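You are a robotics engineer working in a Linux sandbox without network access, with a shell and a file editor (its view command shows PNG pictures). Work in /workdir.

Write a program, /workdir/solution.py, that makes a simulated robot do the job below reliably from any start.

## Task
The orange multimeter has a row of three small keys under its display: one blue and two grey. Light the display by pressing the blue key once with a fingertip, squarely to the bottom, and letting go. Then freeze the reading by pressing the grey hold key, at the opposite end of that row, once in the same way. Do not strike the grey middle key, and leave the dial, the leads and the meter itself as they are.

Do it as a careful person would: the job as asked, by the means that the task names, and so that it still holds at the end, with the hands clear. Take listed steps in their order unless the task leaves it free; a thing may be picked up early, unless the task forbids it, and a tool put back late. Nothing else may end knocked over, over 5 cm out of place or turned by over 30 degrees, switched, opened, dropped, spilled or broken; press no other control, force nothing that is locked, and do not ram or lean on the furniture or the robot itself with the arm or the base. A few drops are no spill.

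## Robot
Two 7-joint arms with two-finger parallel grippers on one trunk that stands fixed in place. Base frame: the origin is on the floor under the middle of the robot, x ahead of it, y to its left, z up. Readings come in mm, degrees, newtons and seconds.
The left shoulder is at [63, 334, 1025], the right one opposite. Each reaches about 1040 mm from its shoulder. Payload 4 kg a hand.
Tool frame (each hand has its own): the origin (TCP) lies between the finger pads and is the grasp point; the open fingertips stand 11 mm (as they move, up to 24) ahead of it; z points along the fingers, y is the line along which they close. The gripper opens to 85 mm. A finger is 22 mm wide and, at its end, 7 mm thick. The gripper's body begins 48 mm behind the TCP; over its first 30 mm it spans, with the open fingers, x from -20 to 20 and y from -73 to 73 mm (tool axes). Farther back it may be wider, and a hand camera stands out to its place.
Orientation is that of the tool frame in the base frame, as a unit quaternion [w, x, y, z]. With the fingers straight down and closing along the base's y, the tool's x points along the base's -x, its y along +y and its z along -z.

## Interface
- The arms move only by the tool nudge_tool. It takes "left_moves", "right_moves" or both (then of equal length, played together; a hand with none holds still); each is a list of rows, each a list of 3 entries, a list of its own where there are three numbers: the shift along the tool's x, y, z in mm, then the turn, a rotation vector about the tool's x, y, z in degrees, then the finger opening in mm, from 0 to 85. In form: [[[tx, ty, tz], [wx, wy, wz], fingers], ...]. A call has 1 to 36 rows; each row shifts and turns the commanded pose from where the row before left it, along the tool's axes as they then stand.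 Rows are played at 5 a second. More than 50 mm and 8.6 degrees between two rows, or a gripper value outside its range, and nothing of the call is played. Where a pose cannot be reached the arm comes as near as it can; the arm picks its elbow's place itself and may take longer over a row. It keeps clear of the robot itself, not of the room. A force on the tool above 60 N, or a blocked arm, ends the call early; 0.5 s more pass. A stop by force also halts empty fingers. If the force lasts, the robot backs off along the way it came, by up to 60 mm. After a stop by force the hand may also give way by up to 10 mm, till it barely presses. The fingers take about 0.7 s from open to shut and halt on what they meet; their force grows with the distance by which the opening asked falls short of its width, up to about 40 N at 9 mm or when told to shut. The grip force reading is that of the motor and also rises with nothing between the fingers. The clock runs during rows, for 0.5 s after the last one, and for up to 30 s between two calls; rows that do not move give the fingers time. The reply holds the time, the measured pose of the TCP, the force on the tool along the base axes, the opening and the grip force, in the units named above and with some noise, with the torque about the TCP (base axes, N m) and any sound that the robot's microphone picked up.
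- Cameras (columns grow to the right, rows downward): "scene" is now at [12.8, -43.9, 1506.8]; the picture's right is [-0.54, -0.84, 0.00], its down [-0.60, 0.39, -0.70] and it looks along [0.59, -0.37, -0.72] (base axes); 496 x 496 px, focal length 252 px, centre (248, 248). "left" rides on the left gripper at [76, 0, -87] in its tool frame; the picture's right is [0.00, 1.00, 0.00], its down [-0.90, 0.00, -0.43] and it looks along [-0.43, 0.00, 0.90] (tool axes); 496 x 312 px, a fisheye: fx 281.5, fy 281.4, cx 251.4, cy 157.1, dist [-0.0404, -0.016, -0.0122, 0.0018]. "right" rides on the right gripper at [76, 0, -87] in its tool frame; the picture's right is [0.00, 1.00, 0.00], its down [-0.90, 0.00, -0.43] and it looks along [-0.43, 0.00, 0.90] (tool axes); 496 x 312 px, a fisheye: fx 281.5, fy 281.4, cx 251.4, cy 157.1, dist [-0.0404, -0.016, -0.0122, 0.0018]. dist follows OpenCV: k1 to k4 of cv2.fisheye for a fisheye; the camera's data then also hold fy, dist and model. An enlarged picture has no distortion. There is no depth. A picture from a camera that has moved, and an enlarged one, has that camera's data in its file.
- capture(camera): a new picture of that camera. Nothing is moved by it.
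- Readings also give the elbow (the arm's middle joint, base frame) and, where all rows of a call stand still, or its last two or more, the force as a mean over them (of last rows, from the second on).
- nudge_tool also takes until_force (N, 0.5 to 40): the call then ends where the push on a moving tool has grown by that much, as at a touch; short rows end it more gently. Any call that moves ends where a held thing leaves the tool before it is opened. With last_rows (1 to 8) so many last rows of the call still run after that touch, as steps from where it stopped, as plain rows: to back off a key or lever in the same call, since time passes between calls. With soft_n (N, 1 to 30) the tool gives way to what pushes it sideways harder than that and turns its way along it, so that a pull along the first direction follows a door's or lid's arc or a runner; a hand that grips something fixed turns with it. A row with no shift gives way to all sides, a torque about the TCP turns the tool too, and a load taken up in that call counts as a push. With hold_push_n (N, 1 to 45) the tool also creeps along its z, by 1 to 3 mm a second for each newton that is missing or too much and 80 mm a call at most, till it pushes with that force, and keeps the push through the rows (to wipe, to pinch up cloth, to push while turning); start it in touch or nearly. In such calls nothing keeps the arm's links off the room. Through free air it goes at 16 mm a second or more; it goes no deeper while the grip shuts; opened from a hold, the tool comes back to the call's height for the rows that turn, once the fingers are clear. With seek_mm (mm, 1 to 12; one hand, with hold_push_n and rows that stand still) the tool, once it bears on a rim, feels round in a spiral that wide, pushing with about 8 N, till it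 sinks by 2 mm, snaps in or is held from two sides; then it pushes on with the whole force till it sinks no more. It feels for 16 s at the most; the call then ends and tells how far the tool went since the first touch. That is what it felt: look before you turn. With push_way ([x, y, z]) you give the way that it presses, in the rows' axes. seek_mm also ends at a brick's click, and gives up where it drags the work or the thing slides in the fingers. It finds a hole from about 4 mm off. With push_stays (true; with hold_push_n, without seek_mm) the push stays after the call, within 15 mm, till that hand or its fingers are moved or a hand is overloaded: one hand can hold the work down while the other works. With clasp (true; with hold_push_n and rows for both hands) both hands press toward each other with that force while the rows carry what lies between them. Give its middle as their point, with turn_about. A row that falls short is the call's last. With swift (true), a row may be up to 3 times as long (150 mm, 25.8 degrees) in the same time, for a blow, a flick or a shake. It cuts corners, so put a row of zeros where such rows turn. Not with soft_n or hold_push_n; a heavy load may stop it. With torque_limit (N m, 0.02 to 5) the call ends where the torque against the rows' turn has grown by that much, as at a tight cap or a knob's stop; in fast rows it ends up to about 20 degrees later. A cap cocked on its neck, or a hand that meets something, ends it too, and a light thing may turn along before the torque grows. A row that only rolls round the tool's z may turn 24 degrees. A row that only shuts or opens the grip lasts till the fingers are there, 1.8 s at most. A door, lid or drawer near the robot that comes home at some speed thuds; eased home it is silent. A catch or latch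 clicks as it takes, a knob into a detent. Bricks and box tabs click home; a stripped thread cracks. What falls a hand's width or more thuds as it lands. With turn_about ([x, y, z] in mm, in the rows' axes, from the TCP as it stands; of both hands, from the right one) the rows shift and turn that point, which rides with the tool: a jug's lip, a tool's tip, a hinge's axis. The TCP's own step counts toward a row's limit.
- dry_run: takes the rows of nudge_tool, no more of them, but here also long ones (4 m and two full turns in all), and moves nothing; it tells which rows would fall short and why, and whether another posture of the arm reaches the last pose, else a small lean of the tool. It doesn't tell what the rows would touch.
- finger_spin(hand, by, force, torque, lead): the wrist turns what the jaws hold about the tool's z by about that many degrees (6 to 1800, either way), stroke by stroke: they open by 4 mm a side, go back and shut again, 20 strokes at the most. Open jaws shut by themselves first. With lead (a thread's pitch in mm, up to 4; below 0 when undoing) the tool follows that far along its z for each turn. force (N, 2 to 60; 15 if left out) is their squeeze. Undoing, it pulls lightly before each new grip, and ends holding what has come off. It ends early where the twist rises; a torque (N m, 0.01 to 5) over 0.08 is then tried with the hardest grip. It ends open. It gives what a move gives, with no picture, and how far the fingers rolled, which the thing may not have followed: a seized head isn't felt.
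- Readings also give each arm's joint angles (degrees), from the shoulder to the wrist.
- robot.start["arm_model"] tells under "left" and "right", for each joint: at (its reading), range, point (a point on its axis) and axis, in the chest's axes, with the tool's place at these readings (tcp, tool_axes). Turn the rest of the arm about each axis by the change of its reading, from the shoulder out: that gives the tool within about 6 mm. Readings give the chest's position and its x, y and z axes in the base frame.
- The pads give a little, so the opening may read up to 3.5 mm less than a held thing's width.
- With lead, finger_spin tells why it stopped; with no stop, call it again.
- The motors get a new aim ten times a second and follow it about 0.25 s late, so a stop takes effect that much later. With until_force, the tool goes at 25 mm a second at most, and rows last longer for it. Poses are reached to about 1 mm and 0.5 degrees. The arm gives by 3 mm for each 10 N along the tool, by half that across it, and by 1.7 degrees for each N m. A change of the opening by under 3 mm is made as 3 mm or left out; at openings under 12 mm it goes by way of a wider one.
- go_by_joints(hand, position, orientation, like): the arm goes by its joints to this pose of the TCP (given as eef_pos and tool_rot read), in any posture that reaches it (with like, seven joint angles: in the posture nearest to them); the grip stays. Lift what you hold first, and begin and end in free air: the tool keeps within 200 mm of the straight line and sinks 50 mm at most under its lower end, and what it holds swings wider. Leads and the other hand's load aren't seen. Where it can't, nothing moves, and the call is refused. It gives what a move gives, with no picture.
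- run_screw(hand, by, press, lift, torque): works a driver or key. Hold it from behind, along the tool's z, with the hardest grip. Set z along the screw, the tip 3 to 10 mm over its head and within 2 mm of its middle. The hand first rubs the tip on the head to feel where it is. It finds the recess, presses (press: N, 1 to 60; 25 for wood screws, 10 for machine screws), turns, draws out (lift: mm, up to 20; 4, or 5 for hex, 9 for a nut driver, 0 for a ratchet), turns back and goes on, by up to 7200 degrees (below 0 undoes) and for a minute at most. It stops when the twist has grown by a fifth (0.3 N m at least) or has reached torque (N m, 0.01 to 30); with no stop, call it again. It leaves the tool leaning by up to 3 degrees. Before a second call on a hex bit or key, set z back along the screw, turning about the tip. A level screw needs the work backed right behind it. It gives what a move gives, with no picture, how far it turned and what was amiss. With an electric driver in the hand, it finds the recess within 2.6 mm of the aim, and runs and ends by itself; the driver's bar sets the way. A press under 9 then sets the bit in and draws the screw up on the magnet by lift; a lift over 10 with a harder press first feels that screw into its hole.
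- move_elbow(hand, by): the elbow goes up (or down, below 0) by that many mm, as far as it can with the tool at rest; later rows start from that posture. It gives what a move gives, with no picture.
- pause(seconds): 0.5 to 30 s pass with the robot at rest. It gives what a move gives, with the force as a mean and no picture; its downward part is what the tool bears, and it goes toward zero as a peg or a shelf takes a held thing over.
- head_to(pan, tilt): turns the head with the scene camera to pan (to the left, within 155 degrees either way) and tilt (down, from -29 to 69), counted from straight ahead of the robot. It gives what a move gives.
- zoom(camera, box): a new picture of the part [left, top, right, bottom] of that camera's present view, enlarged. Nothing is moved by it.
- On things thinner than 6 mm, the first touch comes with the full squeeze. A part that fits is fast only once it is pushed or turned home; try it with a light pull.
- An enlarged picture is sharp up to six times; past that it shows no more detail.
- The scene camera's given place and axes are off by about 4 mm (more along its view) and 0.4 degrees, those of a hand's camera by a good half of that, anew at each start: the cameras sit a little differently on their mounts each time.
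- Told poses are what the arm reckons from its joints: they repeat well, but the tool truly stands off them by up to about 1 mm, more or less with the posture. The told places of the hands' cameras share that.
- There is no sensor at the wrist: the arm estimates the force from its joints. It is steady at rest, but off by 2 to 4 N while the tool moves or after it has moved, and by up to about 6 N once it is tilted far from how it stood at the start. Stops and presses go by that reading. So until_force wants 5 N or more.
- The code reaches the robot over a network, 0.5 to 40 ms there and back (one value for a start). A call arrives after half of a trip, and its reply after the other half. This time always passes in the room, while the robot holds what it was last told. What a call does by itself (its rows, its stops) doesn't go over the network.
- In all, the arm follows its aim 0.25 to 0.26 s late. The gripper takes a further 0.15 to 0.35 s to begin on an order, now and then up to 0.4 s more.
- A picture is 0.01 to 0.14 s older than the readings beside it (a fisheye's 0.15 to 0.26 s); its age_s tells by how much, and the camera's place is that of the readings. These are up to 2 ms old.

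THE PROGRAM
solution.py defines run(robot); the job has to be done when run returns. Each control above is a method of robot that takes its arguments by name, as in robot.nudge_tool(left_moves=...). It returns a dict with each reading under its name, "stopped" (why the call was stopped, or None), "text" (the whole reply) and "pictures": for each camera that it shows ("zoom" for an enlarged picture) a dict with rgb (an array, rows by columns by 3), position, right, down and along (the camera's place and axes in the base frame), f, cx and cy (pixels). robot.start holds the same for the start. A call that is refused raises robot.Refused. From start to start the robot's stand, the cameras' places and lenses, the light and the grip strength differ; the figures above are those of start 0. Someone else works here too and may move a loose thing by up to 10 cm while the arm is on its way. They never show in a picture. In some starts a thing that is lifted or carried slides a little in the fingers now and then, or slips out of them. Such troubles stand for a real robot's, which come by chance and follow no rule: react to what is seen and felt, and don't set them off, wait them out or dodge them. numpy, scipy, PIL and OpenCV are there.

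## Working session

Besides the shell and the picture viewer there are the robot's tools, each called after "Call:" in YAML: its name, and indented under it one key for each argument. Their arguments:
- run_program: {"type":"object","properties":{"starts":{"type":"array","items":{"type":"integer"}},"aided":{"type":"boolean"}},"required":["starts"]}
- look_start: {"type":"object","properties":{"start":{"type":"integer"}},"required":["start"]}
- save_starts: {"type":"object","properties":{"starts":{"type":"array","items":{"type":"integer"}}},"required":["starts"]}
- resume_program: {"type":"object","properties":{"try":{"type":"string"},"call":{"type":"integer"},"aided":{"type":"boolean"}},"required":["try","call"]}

Start 0 reads:
clock: 0.0
left_eef_pos: [543.1, -20.0, 1095.8]
left_tool_rot: [0.0, 0.0, 1.0, 0.0]
left_contact_force: [0.0, 0.0, 0.0]
left_ft_torque: [0.0, 0.0, 0.0]
left_gripper_width: 85.3
left_grip_force: 0.1
left_joint angles: [36.7, 43.9, 3.4, 31.9, -2.4, 104.3, 145.1]
left_elbow: [297.0, 160.1, 1327.8]
right_eef_pos: [333.6, -428.7, 1149.1]
right_tool_rot: [0.0, 0.001, 1.0, 0.001]
right_contact_force: [0.0, 0.0, 0.0]
right_ft_torque: [0.0, 0.0, 0.0]
right_gripper_width: 85.3
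right_grip_force: 0.1
right_joint angles: [-114.6, -15.0, -71.1, 89.2, -14.3, 95.6, -137.4]
right_elbow: [98.9, -222.1, 1429.9]
chest position: [0.2, 0.0, 1024.9]
chest axes: [[1.0, -0.0002, 0.0], [0.0002, 1.0, 0.0], [0.0, 0.0, 1.0]]
head pan, tilt: [-32.5, 45.8]
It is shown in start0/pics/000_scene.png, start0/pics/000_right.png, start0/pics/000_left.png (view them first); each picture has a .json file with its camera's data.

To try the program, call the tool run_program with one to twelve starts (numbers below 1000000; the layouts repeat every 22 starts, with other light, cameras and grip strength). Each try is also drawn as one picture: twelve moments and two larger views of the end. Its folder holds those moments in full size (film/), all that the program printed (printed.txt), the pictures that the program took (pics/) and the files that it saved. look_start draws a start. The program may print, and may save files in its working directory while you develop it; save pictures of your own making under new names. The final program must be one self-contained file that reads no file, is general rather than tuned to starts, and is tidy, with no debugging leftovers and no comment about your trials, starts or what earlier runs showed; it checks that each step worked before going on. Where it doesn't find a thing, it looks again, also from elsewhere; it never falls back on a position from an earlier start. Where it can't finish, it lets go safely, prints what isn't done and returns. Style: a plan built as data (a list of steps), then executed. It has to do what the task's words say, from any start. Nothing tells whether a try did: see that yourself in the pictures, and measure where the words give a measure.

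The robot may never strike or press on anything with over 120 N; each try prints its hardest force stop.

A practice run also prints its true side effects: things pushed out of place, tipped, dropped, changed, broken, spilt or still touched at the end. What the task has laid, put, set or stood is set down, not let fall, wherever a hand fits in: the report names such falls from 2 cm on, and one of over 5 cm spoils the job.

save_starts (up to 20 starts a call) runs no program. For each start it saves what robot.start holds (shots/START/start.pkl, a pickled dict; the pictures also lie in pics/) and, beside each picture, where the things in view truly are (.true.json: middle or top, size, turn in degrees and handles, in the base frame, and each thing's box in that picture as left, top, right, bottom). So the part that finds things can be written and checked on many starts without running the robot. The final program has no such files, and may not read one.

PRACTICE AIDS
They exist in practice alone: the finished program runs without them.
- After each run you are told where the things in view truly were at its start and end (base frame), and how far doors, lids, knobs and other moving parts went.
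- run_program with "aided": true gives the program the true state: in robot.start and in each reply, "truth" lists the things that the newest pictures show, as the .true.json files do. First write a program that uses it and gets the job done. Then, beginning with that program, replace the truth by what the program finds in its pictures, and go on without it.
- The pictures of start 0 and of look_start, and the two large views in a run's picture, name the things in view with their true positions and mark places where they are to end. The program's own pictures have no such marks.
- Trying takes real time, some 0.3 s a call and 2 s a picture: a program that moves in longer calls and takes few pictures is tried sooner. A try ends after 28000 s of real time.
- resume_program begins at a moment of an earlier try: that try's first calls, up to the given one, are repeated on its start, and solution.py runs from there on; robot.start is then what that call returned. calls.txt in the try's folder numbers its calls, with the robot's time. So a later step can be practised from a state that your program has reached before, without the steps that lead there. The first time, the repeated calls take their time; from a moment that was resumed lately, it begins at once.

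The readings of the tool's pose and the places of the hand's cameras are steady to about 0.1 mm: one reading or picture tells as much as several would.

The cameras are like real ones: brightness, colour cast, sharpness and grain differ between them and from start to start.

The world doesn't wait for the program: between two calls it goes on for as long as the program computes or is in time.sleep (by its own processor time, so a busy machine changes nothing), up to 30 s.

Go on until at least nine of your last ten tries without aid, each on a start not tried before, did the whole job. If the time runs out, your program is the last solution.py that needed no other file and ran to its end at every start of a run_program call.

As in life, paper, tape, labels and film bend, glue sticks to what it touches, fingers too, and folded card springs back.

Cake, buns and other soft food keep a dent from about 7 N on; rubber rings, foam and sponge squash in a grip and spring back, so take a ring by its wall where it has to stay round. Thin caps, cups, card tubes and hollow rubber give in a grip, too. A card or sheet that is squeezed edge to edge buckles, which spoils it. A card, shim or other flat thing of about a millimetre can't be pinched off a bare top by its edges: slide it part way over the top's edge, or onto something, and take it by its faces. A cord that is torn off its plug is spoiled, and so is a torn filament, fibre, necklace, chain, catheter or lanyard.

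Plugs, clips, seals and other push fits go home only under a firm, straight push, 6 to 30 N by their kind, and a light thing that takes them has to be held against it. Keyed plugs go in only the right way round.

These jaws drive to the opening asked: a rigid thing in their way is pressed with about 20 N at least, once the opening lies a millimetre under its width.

```bash
cd /workdir; ls -laR . | head -50; cat start0/pics/*.json
```

```text
.:
total 16
drwxr-xr-x  4 agent agent 4096 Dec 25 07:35 .
drwxr-xr-x 22 root  root  4096 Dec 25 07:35 ..
drwxr-xr-x  2 agent agent 4096 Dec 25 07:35 pics
drwxr-xr-x  3 agent agent 4096 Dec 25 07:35 start0

./pics:
total 8
drwxr-xr-x 2 agent agent 4096 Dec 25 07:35 .
drwxr-xr-x 4 agent agent 4096 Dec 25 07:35 ..

./start0:
total 12
drwxr-xr-x 3 agent agent 4096 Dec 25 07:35 .
drwxr-xr-x 4 agent agent 4096 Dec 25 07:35 ..
drwxr-xr-x 2 agent agent 4096 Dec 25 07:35 pics

./start0/pics:
total 892
drwxr-xr-x 2 agent agent   4096 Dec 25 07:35 .
drwxr-xr-x 3 agent agent   4096 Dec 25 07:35 ..
-rw-r--r-- 1 agent agent    265 Jan  1  1970 000_left.json
-rw-r--r-- 1 agent agent 285605 Jan  1  1970 000_left.png
-rw-r--r-- 1 agent agent    271 Jan  1  1970 000_right.json
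-rw-r--r-- 1 agent agent 251158 Jan  1  1970 000_right.png
-rw-r--r-- 1 agent agent    196 Jan  1  1970 000_scene.json
-rw-r--r-- 1 agent agent 351585 Jan  1  1970 000_scene.png
{"position": [468.5, -20.8, 1182.9], "right": [0.0, 1.0, 0.0002], "down": [0.903, -0.0001, 0.4295], "along": [0.4295, 0.0002, -0.903], "f": 281.5, "cx": 251.4, "cy": 157.1, "fy": 281.4, "dist": [-0.0404, -0.016, -0.0122, 0.0018], "model": "fisheye", "age_s": 0.213}{"position": [258.4, -428.7, 1236.6], "right": [0.0008, 1.0, 0.0022], "down": [0.9026, -0.0017, 0.4305], "along": [0.4305, 0.0017, -0.9026], "f": 281.5, "cx": 251.4, "cy": 157.1, "fy": 281.4, "dist": [-0.0404, -0.016, -0.0122, 0.0018], "model": "fisheye", "age_s": 0.207}{"position": [12.8, -43.9, 1506.8], "right": [-0.5373, -0.8434, 0.0], "down": [-0.6044, 0.3851, -0.6974], "along": [0.5882, -0.3748, -0.7167], "f": 251.8, "cx": 248.0, "cy": 248.0, "age_s": 0.033}
```

View /workdir/start0/pics/000_scene.png

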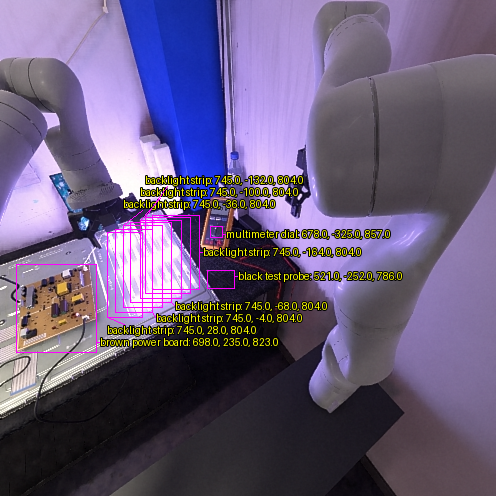

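View /workdir/start0/pics/000_right.png

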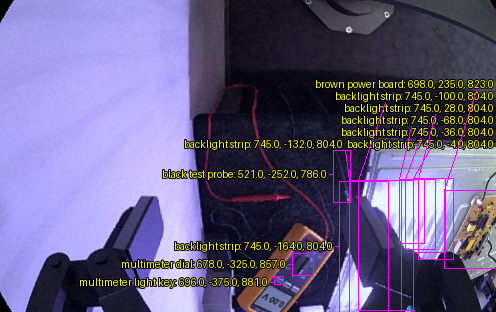

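View /workdir/start0/pics/000_left.png

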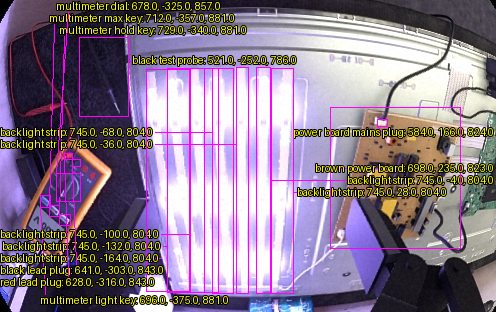

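Call:
save_starts:
  starts: [0,1,2,3,4,5,6,7,8,9,10,11,12,13,14,15,16,17,18,19]

```text
shots/0: start.pkl, pics/000_scene.true.json, pics/000_right.true.json, pics/000_left.true.json
shots/1: start.pkl, pics/000_scene.true.json, pics/000_right.true.json, pics/000_left.true.json
shots/2: start.pkl, pics/000_scene.true.json, pics/000_right.true.json, pics/000_left.true.json
shots/3: start.pkl, pics/000_scene.true.json, pics/000_right.true.json, pics/000_left.true.json
shots/4: start.pkl, pics/000_scene.true.json, pics/000_right.true.json, pics/000_left.true.json
shots/5: start.pkl, pics/000_scene.true.json, pics/000_right.true.json, pics/000_left.true.json
shots/6: start.pkl, pics/000_scene.true.json, pics/000_right.true.json, pics/000_left.true.json
shots/7: start.pkl, pics/000_scene.true.json, pics/000_right.true.json, pics/000_left.true.json
shots/8: start.pkl, pics/000_scene.true.json, pics/000_right.true.json, pics/000_left.true.json
shots/9: start.pkl, pics/000_scene.true.json, pics/000_right.true.json, pics/000_left.true.json
shots/10: start.pkl, pics/000_scene.true.json, pics/000_right.true.json, pics/000_left.true.json
shots/11: start.pkl, pics/000_scene.true.json, pics/000_right.true.json, pics/000_left.true.json
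shots/12: start.pkl, pics/000_scene.true.json, pics/000_right.true.json, pics/000_left.true.json
shots/13: start.pkl, pics/000_scene.true.json, pics/000_right.true.json, pics/000_left.true.json
shots/14: start.pkl, pics/000_scene.true.json, pics/000_right.true.json, pics/000_left.true.json
shots/15: start.pkl, pics/000_scene.true.json, pics/000_right.true.json, pics/000_left.true.json
shots/16: start.pkl, pics/000_scene.true.json, pics/000_right.true.json, pics/000_left.true.json
shots/17: start.pkl, pics/000_scene.true.json, pics/000_right.true.json, pics/000_left.true.json
shots/18: start.pkl, pics/000_scene.true.json, pics/000_right.true.json, pics/000_left.true.json
shots/19: start.pkl, pics/000_scene.true.json, pics/000_right.true.json, pics/000_left.true.json
```

Call:
look_start:
  start: 1

```text
clock: 0.0
left_eef_pos: [457.7, 43.9, 1151.7]
left_tool_rot: [0.0, 0.0, 1.0, 0.0]
left_contact_force: [0.0, 0.0, 0.0]
left_ft_torque: [0.0, 0.0, 0.0]
left_gripper_width: 85.3
left_grip_force: 0.0
left_joint angles: [33.5, 25.6, -4.0, 54.2, 1.8, 100.3, 143.2]
left_elbow: [214.0, 235.0, 1405.0]
right_eef_pos: [290.2, -357.0, 1105.3]
right_tool_rot: [0.0, 0.0, 1.0, 0.0]
right_contact_force: [0.0, 0.0, 0.0]
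right_ft_torque: [0.0, 0.0, 0.0]
right_gripper_width: 85.3
right_grip_force: 0.0
right_joint angles: [-96.8, -28.2, -50.5, 104.2, -21.5, 94.4, -131.8]
right_elbow: [76.3, -127.1, 1392.9]
chest position: [-0.1, -0.1, 1024.8]
chest axes: [[1.0, -0.0002, 0.0], [0.0002, 1.0, 0.0], [0.0, 0.0, 1.0]]
head pan, tilt: [-11.6, 50.2]
pictures: runs/002_start1/pics/000_scene.png, runs/002_start1/pics/000_right.png, runs/002_start1/pics/000_left.png
```

```bash
cd /workdir; cat shots/0/pics/000_left.true.json; echo; python -c "
import pickle
d=pickle.load(open('shots/0/start.pkl','rb'))
for k,v in d.items():
    if k=='pictures':
        for c,p in v.items(): print(c,{a:(b if a!='rgb' else b.shape) for a,b in p.items()})
    else: print(k,repr(v))
"; nproc; python -V; python -c "import cv2,scipy,numpy;print(cv2.__version__,scipy.__version__,numpy.__version__)"; ls shots/0/pics
```

```text
{"time_s": 0.0, "things": [{"name": "multimeter light key", "centre": [696.0, -375.0, 881.0], "handles": [[695.0, -374.0, 882.0]], "moves": "slides", "axis": [0.35, -0.33, -0.88], "now": -0.0, "shut_open": [0.0, 2.0], "box": [40, 195, 50, 207]}, {"name": "multimeter hold key", "centre": [729.0, -340.0, 881.0], "handles": [[728.0, -339.0, 882.0]], "moves": "slides", "axis": [0.35, -0.33, -0.88], "now": -0.0, "shut_open": [0.0, 2.0], "box": [59, 214, 70, 225]}, {"name": "multimeter max key", "centre": [712.0, -357.0, 881.0], "handles": [[712.0, -357.0, 882.0]], "moves": "slides", "axis": [0.35, -0.33, -0.88], "now": -0.0, "shut_open": [0.0, 2.0], "box": [49, 205, 59, 216]}, {"name": "power board mains plug", "centre": [584.0, 166.0, 824.0], "size": [12.0, 8.0, 7.0], "yaw": -90.0, "tilt": 0, "foot_top_z": [821.0, 828.0], "box": [377, 119, 387, 126]}, {"name": "backlight strip", "centre": [745.0, -4.0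, 804.0], "size": [13.0, 455.0, 8.0], "yaw": -90.0, "tilt": 0, "foot_top_z": [800.0, 808.0], "box": [256, 67, 270, 293]}, {"name": "backlight strip", "centre": [745.0, -36.0, 804.0], "size": [13.0, 455.0, 8.0], "yaw": -90.0, "tilt": 0, "foot_top_z": [800.0, 808.0], "box": [236, 67, 248, 293]}, {"name": "backlight strip", "centre": [745.0, -68.0, 804.0], "size": [13.0, 455.0, 8.0], "yaw": -90.0, "tilt": 0, "foot_top_z": [800.0, 808.0], "box": [212, 68, 233, 293]}, {"name": "backlight strip", "centre": [745.0, 28.0, 804.0], "size": [13.0, 455.0, 8.0], "yaw": -90.0, "tilt": 0, "foot_top_z": [800.0, 808.0], "box": [271, 68, 293, 293]}, {"name": "backlight strip", "centre": [745.0, -100.0, 804.0], "size": [13.0, 455.0, 8.0], "yaw": -90.0, "tilt": 0, "foot_top_z": [800.0, 808.0], "box": [189, 68, 218, 292]}, {"name": "backlight strip", "centre": [745.0, -132.0, 804.0], "size": [13.0, 455.0, 8.0], "yaw": -90.0, "tilt": 0, "foot_top_z": [800.0, 808.0], "box": [167, 68, 204, 292]}, {"name": "black test probe", "centre": [521.0, -252.0, 786.0], "size": [128.0, 14.0, 14.0], "yaw": 21.0, "tilt": 9, "foot_top_z": [777.0, 796.0], "box": [79, 37, 128, 116]}, {"name": "backlight strip", "centre": [745.0, -164.0, 804.0], "size": [13.0, 455.0, 8.0], "yaw": -90.0, "tilt": 0, "foot_top_z": [800.0, 808.0], "box": [146, 69, 190, 291]}, {"name": "black lead plug", "centre": [641.0, -303.0, 843.0], "size": [9.0, 9.0, 22.0], "yaw": -133.0, "tilt": 29, "foot_top_z": [831.0, 854.0], "box": [72, 159, 80, 166]}, {"name": "red lead plug", "centre": [628.0, -316.0, 843.0], "size": [9.0, 9.0, 22.0], "yaw": -133.0, "tilt": 29, "foot_top_z": [831.0, 854.0], "box": [64, 153, 72, 159]}, {"name": "multimeter dial", "centre": [678.0, -325.0, 857.0], "handles": [[676.0, -324.0, 861.0]], "moves": "turns", "axis":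 [0.35, -0.33, -0.88], "pivot": [679.0, -326.0, 854.0], "now": 45.0, "shut_open": [0.0, 135.0], "box": [56, 173, 80, 201]}, {"name": "brown power board", "centre": [698.0, 235.0, 823.0], "size": [223.0, 261.0, 19.0], "yaw": -90.0, "tilt": 0, "foot_top_z": [813.0, 832.0], "box": [330, 107, 460, 248]}]}
stopped None
text 'clock: 0.0\nleft_eef_pos: [543.1, -20.0, 1095.8]\nleft_tool_rot: [0.0, 0.0, 1.0, 0.0]\nleft_contact_force: [0.0, 0.0, 0.0]\nleft_ft_torque: [0.0, 0.0, 0.0]\nleft_gripper_width: 85.3\nleft_grip_force: 0.1\nleft_joint angles: [36.7, 43.9, 3.4, 31.9, -2.4, 104.3, 145.1]\nleft_elbow: [297.0, 160.1, 1327.8]\nright_eef_pos: [333.6, -428.7, 1149.1]\nright_tool_rot: [0.0, 0.001, 1.0, 0.001]\nright_contact_force: [0.0, 0.0, 0.0]\nright_ft_torque: [0.0, 0.0, 0.0]\nright_gripper_width: 85.3\nright_grip_force: 0.1\nright_joint angles: [-114.6, -15.0, -71.1, 89.2, -14.3, 95.6, -137.4]\nright_elbow: [98.9, -222.1, 1429.9]\nchest position: [0.2, 0.0, 1024.9]\nchest axes: [[1.0, -0.0002, 0.0], [0.0002, 1.0, 0.0], [0.0, 0.0, 1.0]]\nhead pan, tilt: [-32.5, 45.8]'
clock 0.0
left_eef_pos [543.1, -20.0, 1095.8]
left_tool_rot [0.0, 0.0, 1.0, 0.0]
left_contact_force [0.0, 0.0, 0.0]
left_ft_torque [0.0, 0.0, 0.0]
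left_gripper_width 85.3
left_grip_force 0.1
left_joint angles [36.7, 43.9, 3.4, 31.9, -2.4, 104.3, 145.1]
left_elbow [297.0, 160.1, 1327.8]
right_eef_pos [333.6, -428.7, 1149.1]
right_tool_rot [0.0, 0.001, 1.0, 0.001]
right_contact_force [0.0, 0.0, 0.0]
right_ft_torque [0.0, 0.0, 0.0]
right_gripper_width 85.3
right_grip_force 0.1
right_joint angles [-114.6, -15.0, -71.1, 89.2, -14.3, 95.6, -137.4]
right_elbow [98.9, -222.1, 1429.9]
chest position [0.2, 0.0, 1024.9]
chest axes [[1.0, -0.0002, 0.0], [0.0002, 1.0, 0.0], [0.0, 0.0, 1.0]]
head pan, tilt [-32.5, 45.8]
scene {'position': array([  12.8,  -43.9, 1506.8]), 'right': array([-0.5373, -0.8434,  0.    ]), 'down': array([-0.6044,  0.3851, -0.6974]), 'along': array([ 0.5882, -0.3748, -0.7167]), 'f': 251.8, 'cx': 248.0, 'cy': 248.0, 'age_s': 0.033, 'rgb': (496, 496, 3)}
right {'position': array([ 258.4, -428.7, 1236.6]), 'right': array([8.0e-04, 1.0e+00, 2.2e-03]), 'down': array([ 0.9026, -0.0017,  0.4305]), 'along': array([ 0.4305,  0.0017, -0.9026]), 'f': 281.5, 'cx': 251.4, 'cy': 157.1, 'fy': 281.4, 'dist': array([-0.0404, -0.016 , -0.0122,  0.0018]), 'model': 'fisheye', 'age_s': 0.207, 'rgb': (312, 496, 3)}
left {'position': array([ 468.5,  -20.8, 1182.9]), 'right': array([0.e+00, 1.e+00, 2.e-04]), 'down': array([ 9.030e-01, -1.000e-04,  4.295e-01]), 'along': array([ 4.295e-01,  2.000e-04, -9.030e-01]), 'f': 281.5, 'cx': 251.4, 'cy': 157.1, 'fy': 281.4, 'dist': array([-0.0404, -0.016 , -0.0122,  0.0018]), 'model': 'fisheye', 'age_s': 0.213, 'rgb': (312, 496, 3)}
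arm_model {'left': {'at': [36.75, 43.86, 3.36, 31.89, -2.38, 104.3, 145.09], 'range': [[-175.0, 175.0], [-126.0, 126.0], [-175.0, 175.0], [2.0, 145.0], [-175.0, 175.0], [-117.0, 117.0], [-175.0, 175.0]], 'point': [[60.0, 330.0, -128.4], [63.2, 334.3, 0.0], [183.8, 252.2, 151.7], [297.0, 159.7, 303.1], [459.1, 38.9, 354.3], [543.1, -20.0, 380.5], [543.1, -20.1, 213.0]], 'axis': [[0.0, 0.0, -1.0], [0.5983, 0.8013, 0.0], [0.5552, -0.4145, 0.7211], [0.5634, 0.8252, 0.0406], [0.7946, -0.5547, 0.2468], [0.5723, 0.8201, 0.0005], [0.0001, 0.0005, -1.0]], 'slides': [False, False, False, False, False, False, False], 'tcp': [543.1, -20.0, 71.0], 'tool_axes': [[-1.0, 0.0001, -0.0001], [0.0001, 1.0, 0.0005], [0.0001, 0.0005, -1.0]]}, 'right': {'at': [-114.59, -14.96, -71.15, 89.25, -14.35, 95.58, -137.39], 'range': [[-175.0, 175.0], [-126.0, 126.0], [-175.0, 175.0], [2.0, 145.0], [-175.0, 175.0], [-117.0, 117.0], [-175.0, 175.0]], 'point': [[60.0, -330.0, -128.4], [55.1, -327.8, 0.0], [71.9, -275.7, 203.2], [98.8, -221.9, 404.9], [255.7, -358.1, 423.4], [333.3, -429.4, 433.6], [333.6, -428.8, 266.1]], 'axis': [[0.0, 0.0, 1.0], [0.9093, -0.4162, 0.0], [-0.1074, -0.2347, -0.9661], [0.6743, 0.6968, -0.2443], [-0.7319, 0.6746, -0.0961], [0.6776, 0.7355, 0.0024], [-0.0009, -0.0025, 1.0]], 'slides': [False, False, False, False, False, False, False], 'tcp': [333.7, -428.5, 124.1], 'tool_axes': [[-1.0, 0.0007, -0.0009], [0.0007, 1.0, 0.0025], [0.0009, 0.0025, -1.0]]}}
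2
Python 3.13.15
4.12.0 1.16.1 2.3.5
000_left.json
000_left.png
000_left.true.json
000_right.json
000_right.png
000_right.true.json
000_scene.json
000_scene.png
000_scene.true.json
```

```bash
cd /workdir; mkdir -p dev; cat > dev/mont.py <<'E'
import pickle,numpy as np,cv2
for name,rng in (('a',range(0,9)),('b',range(9,18))):
    ims=[]
    for s in rng:
        d=pickle.load(open(f'shots/{s}/start.pkl','rb'))
        im=d['pictures']['scene']['rgb'][:,:,::-1].copy()
        cv2.putText(im,str(s),(5,25),0,0.9,(0,255,0),2)
        ims.append(im)
    cv2.imwrite(f'dev/scene_{name}.png',np.vstack([np.hstack(ims[i:i+3]) for i in (0,3,6)]))
E
python dev/mont.py
```

```text
(no output)
```

View /workdir/dev/scene_a.png

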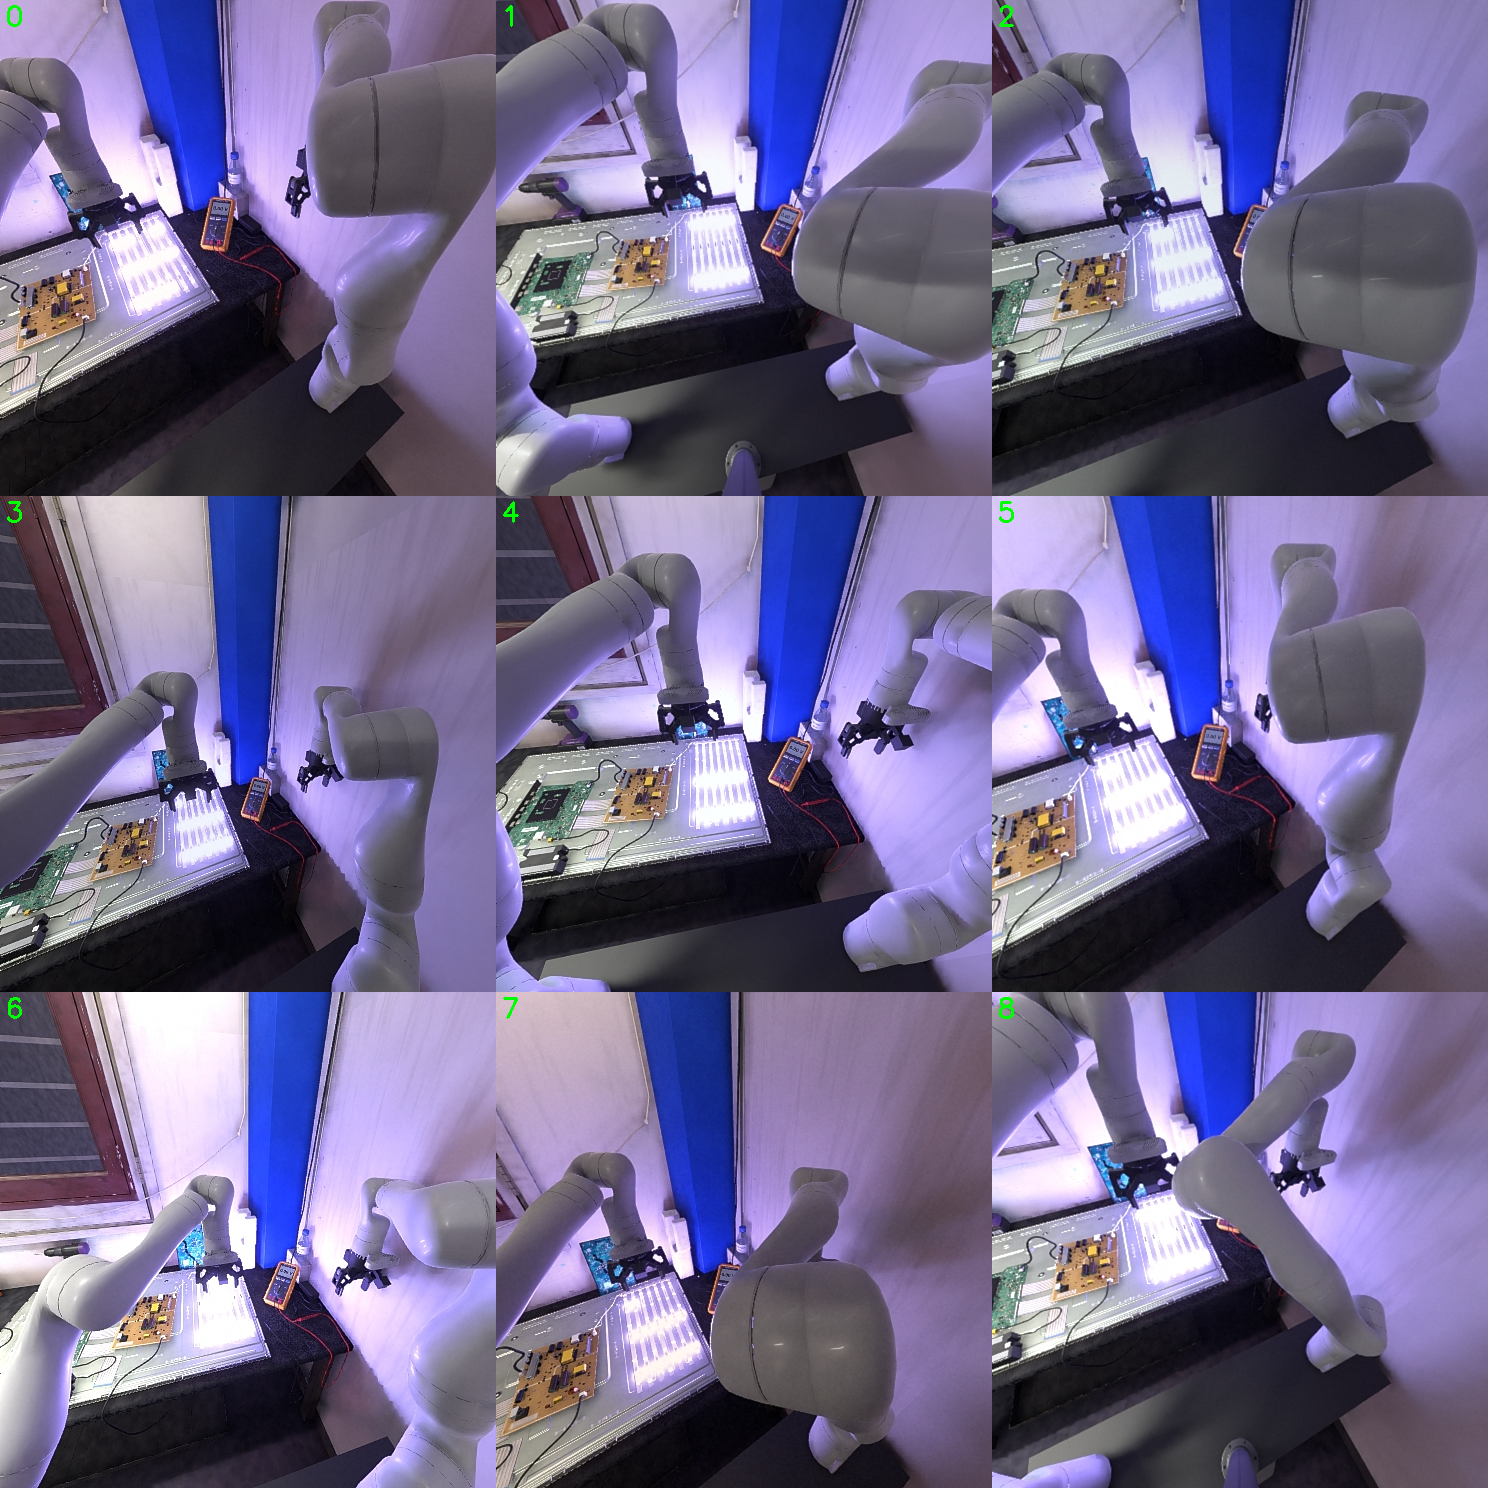

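Call:
save_starts:
  starts: [20,21,22,23,24,25]

```text
shots/20: start.pkl, pics/000_scene.true.json, pics/000_right.true.json, pics/000_left.true.json
shots/21: start.pkl, pics/000_scene.true.json, pics/000_right.true.json, pics/000_left.true.json
shots/22: start.pkl, pics/000_scene.true.json, pics/000_right.true.json, pics/000_left.true.json
shots/23: start.pkl, pics/000_scene.true.json, pics/000_right.true.json, pics/000_left.true.json
shots/24: start.pkl, pics/000_scene.true.json, pics/000_right.true.json, pics/000_left.true.json
shots/25: start.pkl, pics/000_scene.true.json, pics/000_right.true.json, pics/000_left.true.json
```

```bash
cd /workdir; cat > dev/tab.py <<'E'
import pickle,numpy as np,json,glob
np.set_printoptions(suppress=True,precision=2,linewidth=200)
for s in range(26):
    d=pickle.load(open(f'shots/{s}/start.pkl','rb'))
    T={}
    for f in glob.glob(f'shots/{s}/pics/*.true.json'):
        for t in json.load(open(f))['things']: T[t['name']]=t
    g=lambda n:T.get(n,{}).get('centre')
    k=T.get('multimeter dial',{})
    print(s,'L',g('multimeter light key'),'H',g('multimeter hold key'),'dial',g('multimeter dial'),k.get('axis'),k.get('now'),'board',g('brown power board'),T.get('brown power board',{}).get('yaw'))
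    print('    ',d['left_eef_pos'],d['right_eef_pos'],d['left_joint angles'],d['right_joint angles'],d['chest position'],d['pictures']['scene']['f'],d['pictures']['left']['f'],d['pictures']['left']['rgb'].shape)
    if s==0 or 1: 
        names=set(T) if s==0 else names|set(T)
print(names)
E
python dev/tab.py
```

```text
0 L [696.0, -375.0, 881.0] H [729.0, -340.0, 881.0] dial [678.0, -325.0, 857.0] [0.35, -0.33, -0.88] 45.0 board [698.0, 235.0, 823.0] -90.0
     [543.1, -20.0, 1095.8] [333.6, -428.7, 1149.1] [36.7, 43.9, 3.4, 31.9, -2.4, 104.3, 145.1] [-114.6, -15.0, -71.1, 89.2, -14.3, 95.6, -137.4] [0.2, 0.0, 1024.9] 251.8 281.5 (312, 496, 3)
1 L [596.0, -325.0, 881.0] H [629.0, -290.0, 881.0] dial [578.0, -275.0, 857.0] [0.35, -0.33, -0.88] 45.0 board None None
     [457.7, 43.9, 1151.7] [290.2, -357.0, 1105.3] [33.5, 25.6, -4.0, 54.2, 1.8, 100.3, 143.2] [-96.8, -28.2, -50.5, 104.2, -21.5, 94.4, -131.8] [-0.1, -0.1, 1024.8] 212.9 281.5 (312, 496, 3)
2 L [646.0, -325.0, 881.0] H [679.0, -290.0, 881.0] dial None None None board None None
     [541.7, 47.6, 1089.0] [311.2, -338.4, 1059.2] [24.2, 36.6, -14.7, 48.0, 8.8, 96.3, 144.8] [-100.0, -30.1, -59.0, 109.6, -25.4, 87.3, -133.9] [0.0, -0.0, 1024.8] 247.5 281.5 (312, 496, 3)
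3 L [696.0, -375.0, 881.0] H [729.0, -340.0, 881.0] dial [678.0, -325.0, 857.0] [0.35, -0.33, -0.88] 45.0 board None None
     [458.5, -34.6, 1158.9] [434.1, -451.9, 1110.3] [39.0, 35.7, -9.5, 36.0, 5.7, 108.8, 135.1] [28.5, 16.1, 63.6, 83.8, -14.4, 88.9, -145.5] [0.2, 0.1, 1024.8] 189.0 281.5 (312, 496, 3)
4 L [596.0, -325.0, 881.0] H [629.0, -290.0, 881.0] dial [578.0, -275.0, 857.0] [0.35, -0.33, -0.88] 45.0 board None None
     [458.8, 34.8, 1163.3] [385.5, -383.2, 1120.9] [32.2, 27.3, -8.7, 49.5, 4.1, 103.5, 141.0] [2.2, 1.9, 12.1, 90.9, -0.3, 87.3, -169.9] [0.3, 0.0, 1024.9] 221.4 281.5 (312, 496, 3)
5 L [646.0, -325.0, 881.0] H [679.0, -290.0, 881.0] dial [628.0, -275.0, 857.0] [0.35, -0.33, -0.88] 45.0 board None None
     [543.5, -2.3, 1097.4] [384.0, -384.8, 1147.4] [31.9, 42.0, -8.0, 35.8, 5.5, 102.5, 143.3] [66.6, 18.9, 104.5, 87.6, -18.5, 96.9, -143.7] [0.0, 0.1, 1024.7] 250.5 281.5 (312, 496, 3)
6 L [696.0, -375.0, 881.0] H [729.0, -340.0, 881.0] dial [678.0, -325.0, 857.0] [0.35, -0.33, -0.88] 45.0 board None None
     [540.2, -59.9, 1062.4] [429.3, -457.2, 1059.2] [37.6, 47.7, -5.1, 30.7, 3.8, 101.7, 139.8] [21.6, 14.7, 52.8, 92.4, -11.9, 78.9, -147.4] [0.0, 0.0, 1024.8] 209.3 281.5 (312, 496, 3)
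7 L [596.0, -325.0, 881.0] H [629.0, -290.0, 881.0] dial [578.0, -275.0, 857.0] [0.35, -0.33, -0.88] 45.0 board None None
     [541.9, -26.9, 1097.7] [285.5, -361.0, 1080.8] [33.1, 45.6, -13.2, 29.1, 9.8, 105.9, 140.3] [-97.0, -28.6, -50.6, 108.9, -21.9, 90.1, -129.9] [-0.0, 0.0, 1024.9] 212.9 281.5 (312, 496, 3)
8 L [646.0, -325.0, 881.0] H [679.0, -290.0, 881.0] dial [628.0, -275.0, 857.0] [0.35, -0.33, -0.88] 45.0 board None None
     [459.1, -21.9, 1157.2] [405.2, -362.0, 1084.4] [33.5, 34.7, -21.3, 39.5, 12.5, 107.3, 132.5] [-130.9, -44.1, -66.8, 92.8, -41.2, 103.8, -120.1] [-0.0, 0.0, 1024.9] 223.8 281.5 (312, 496, 3)
9 L [596.0, -325.0, 881.0] H [629.0, -290.0, 881.0] dial [578.0, -275.0, 857.0] [0.35, -0.33, -0.88] 45.0 board None None
     [458.8, -27.8, 1163.6] [315.5, -335.0, 1053.2] [38.7, 34.9, -8.8, 36.4, 5.2, 108.9, 135.7] [-100.3, -29.9, -60.8, 110.0, -25.8, 86.2, -135.0] [0.2, -0.1, 1024.7] 253.9 281.5 (312, 496, 3)
10 L [646.0, -325.0, 881.0] H [679.0, -290.0, 881.0] dial [628.0, -275.0, 857.0] [0.35, -0.33, -0.88] 45.0 board None None
     [543.0, -27.4, 1060.8] [343.4, -304.8, 1163.1] [30.1, 44.7, -19.7, 39.0, 14.0, 97.9, 137.4] [-96.9, -23.0, -64.9, 87.5, -21.4, 102.0, -150.5] [-0.0, -0.1, 1024.9] 238.5 281.5 (312, 496, 3)
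11 L [596.0, -325.0, 881.0] H [629.0, -290.0, 881.0] dial [578.0, -275.0, 857.0] [0.35, -0.33, -0.88] 45.0 board None None
     [459.1, -22.2, 1159.8] [311.8, -337.8, 1084.5] [42.6, 33.5, 3.6, 39.2, -2.1, 107.4, 139.7] [-98.6, -29.0, -57.3, 105.4, -24.0, 91.2, -135.6] [-0.1, 0.2, 1024.8] 215.1 281.5 (312, 496, 3)
12 L [646.0, -325.0, 881.0] H [679.0, -290.0, 881.0] dial [628.0, -275.0, 857.0] [0.35, -0.33, -0.88] 45.0 board None None
     [542.2, 35.3, 1077.9] [401.9, -366.2, 1089.9] [23.6, 38.1, -19.0, 48.2, 11.6, 95.2, 142.3] [-132.5, -45.8, -64.0, 92.4, -42.2, 106.5, -117.1] [0.0, -0.1, 1024.8] 207.3 281.5 (312, 496, 3)
13 L [596.0, -325.0, 881.0] H [629.0, -290.0, 881.0] dial [578.0, -275.0, 857.0] [0.35, -0.33, -0.88] 45.0 board None None
     [543.6, 1.8, 1092.1] [407.2, -359.9, 1083.4] [28.1, 42.0, -18.4, 38.0, 12.5, 101.2, 140.6] [19.8, 5.0, 27.6, 94.8, -2.3, 80.8, -171.8] [0.0, 0.0, 1024.8] 203.6 281.5 (312, 496, 3)
14 L [646.0, -325.0, 881.0] H [679.0, -290.0, 881.0] dial [628.0, -275.0, 857.0] [0.35, -0.33, -0.88] 45.0 board None None
     [459.3, -23.0, 1163.6] [298.2, -349.3, 1127.2] [36.9, 34.5, -12.3, 37.5, 7.3, 108.5, 135.2] [-95.1, -26.5, -51.6, 99.4, -20.7, 97.4, -136.0] [-0.1, 0.1, 1024.7] 190.4 281.5 (312, 496, 3)
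15 L [646.0, -325.0, 881.0] H [679.0, -290.0, 881.0] dial [628.0, -275.0, 857.0] [0.35, -0.33, -0.88] 45.0 board None None
     [459.6, -16.2, 1163.3] [378.0, -391.7, 1144.3] [38.2, 33.2, -6.8, 39.2, 3.9, 107.6, 137.3] [0.0, 1.0, 11.5, 87.6, -0.2, 91.4, -168.7] [0.1, 0.1, 1025.0] 205.1 281.5 (312, 496, 3)
16 L [646.0, -325.0, 881.0] H [679.0, -290.0, 881.0] dial [628.0, -275.0, 857.0] [0.35, -0.33, -0.88] 45.0 board None None
     [540.6, 56.2, 1105.9] [473.6, -381.9, 1093.2] [21.2, 36.6, -20.9, 45.9, 12.5, 99.1, 143.7] [41.3, 25.3, 76.0, 82.9, -24.5, 90.4, -146.9] [-0.1, 0.0, 1024.7] 256.1 281.5 (312, 496, 3)
17 L [646.0, -325.0, 881.0] H [679.0, -290.0, 881.0] dial None None None board [648.0, 285.0, 823.0] -90.0
     [541.6, 46.0, 1080.6] [320.5, -329.9, 1110.5] [22.9, 36.9, -17.8, 49.5, 10.6, 94.9, 143.5] [-98.6, -28.3, -57.9, 100.0, -23.8, 95.5, -138.3] [0.1, -0.1, 1024.9] 222.9 281.5 (312, 496, 3)
18 L [646.0, -325.0, 881.0] H [679.0, -290.0, 881.0] dial [628.0, -275.0, 857.0] [0.35, -0.33, -0.88] 45.0 board None None
     [459.6, 12.7, 1163.0] [376.9, -391.5, 1151.8] [38.9, 29.4, 1.5, 45.7, -0.8, 105.0, 142.2] [-0.2, 0.9, 11.3, 86.2, -0.2, 92.9, -168.5] [-0.1, -0.1, 1024.8] 194.9 281.5 (312, 496, 3)
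19 L [646.0, -325.0, 881.0] H [679.0, -290.0, 881.0] dial None None None board [648.0, 285.0, 823.0] -90.0
     [540.0, 60.3, 1080.0] [320.4, -330.0, 1058.2] [19.7, 36.0, -21.8, 52.0, 12.6, 93.9, 143.3] [-101.4, -31.0, -61.2, 108.6, -26.8, 87.8, -134.8] [0.1, 0.0, 1024.8] 192.6 281.5 (312, 496, 3)
20 L [646.0, -325.0, 881.0] H [679.0, -290.0, 881.0] dial [628.0, -275.0, 857.0] [0.35, -0.33, -0.88] 45.0 board None None
     [459.0, -28.4, 1163.6] [311.2, -338.6, 1112.0] [41.3, 34.6, -1.5, 36.5, 0.9, 108.9, 137.8] [-99.0, -28.9, -55.3, 100.8, -23.6, 96.2, -135.3] [0.1, 0.1, 1024.8] 210.9 281.5 (312, 496, 3)
21 L [646.0, -325.0, 881.0] H [679.0, -290.0, 881.0] dial [628.0, -275.0, 857.0] [0.35, -0.33, -0.88] 45.0 board None None
     [460.6, 2.9, 1163.9] [301.7, -346.6, 1155.1] [35.7, 30.9, -8.2, 43.3, 4.5, 105.9, 138.4] [-93.8, -24.7, -51.8, 93.9, -19.4, 101.3, -139.3] [-0.0, -0.1, 1024.7] 215.9 281.5 (312, 496, 3)
22 L [696.0, -375.0, 881.0] H [729.0, -340.0, 881.0] dial [678.0, -325.0, 857.0] [0.35, -0.33, -0.88] 45.0 board None None
     [542.6, -26.6, 1087.2] [402.9, -363.8, 1116.7] [37.3, 44.2, 3.4, 32.8, -2.4, 103.0, 144.6] [65.0, 18.8, 96.2, 90.7, -18.7, 91.4, -148.8] [0.0, -0.0, 1024.9] 201.4 281.5 (312, 496, 3)
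23 L [596.0, -325.0, 881.0] H [629.0, -290.0, 881.0] dial [578.0, -275.0, 857.0] [0.35, -0.33, -0.88] 45.0 board None None
     [543.0, -22.4, 1086.8] [309.2, -340.8, 1079.2] [31.9, 44.5, -14.6, 33.5, 10.5, 102.7, 139.9] [-98.9, -29.3, -57.0, 106.6, -24.2, 90.4, -134.5] [0.2, 0.1, 1024.8] 196.7 281.5 (312, 496, 3)
24 L [646.0, -325.0, 881.0] H [679.0, -290.0, 881.0] dial [628.0, -275.0, 857.0] [0.35, -0.33, -0.88] 45.0 board None None
     [543.4, 5.7, 1083.4] [466.1, -370.4, 1115.7] [29.2, 40.8, -12.9, 41.0, 8.5, 98.7, 142.3] [40.6, 20.0, 67.9, 80.5, -18.5, 91.6, -154.4] [0.0, -0.1, 1024.7] 194.7 281.5 (312, 496, 3)
25 L [696.0, -375.0, 881.0] H [729.0, -340.0, 881.0] dial [678.0, -325.0, 857.0] [0.35, -0.33, -0.88] 45.0 board None None
     [458.7, -31.5, 1162.7] [387.5, -380.6, 1155.1] [43.2, 35.0, 3.3, 35.9, -2.0, 109.2, 138.8] [67.9, 15.4, 100.2, 85.8, -15.2, 96.8, -149.1] [-0.1, -0.0, 1024.7] 192.2 281.5 (312, 496, 3)
{'backlight strip', 'red test lead', 'lid', 'multimeter dial', 'power board mains plug', 'red test probe', 'multimeter light key', 'hanging cord plug', 'multimeter', 'grey spare lead', 'black test probe', 'black lead plug', 'water bottle', 'black power adapter', 'multimeter hold key', 'multimeter max key', 'brown power board', 'black test lead', 'red lead plug'}
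```

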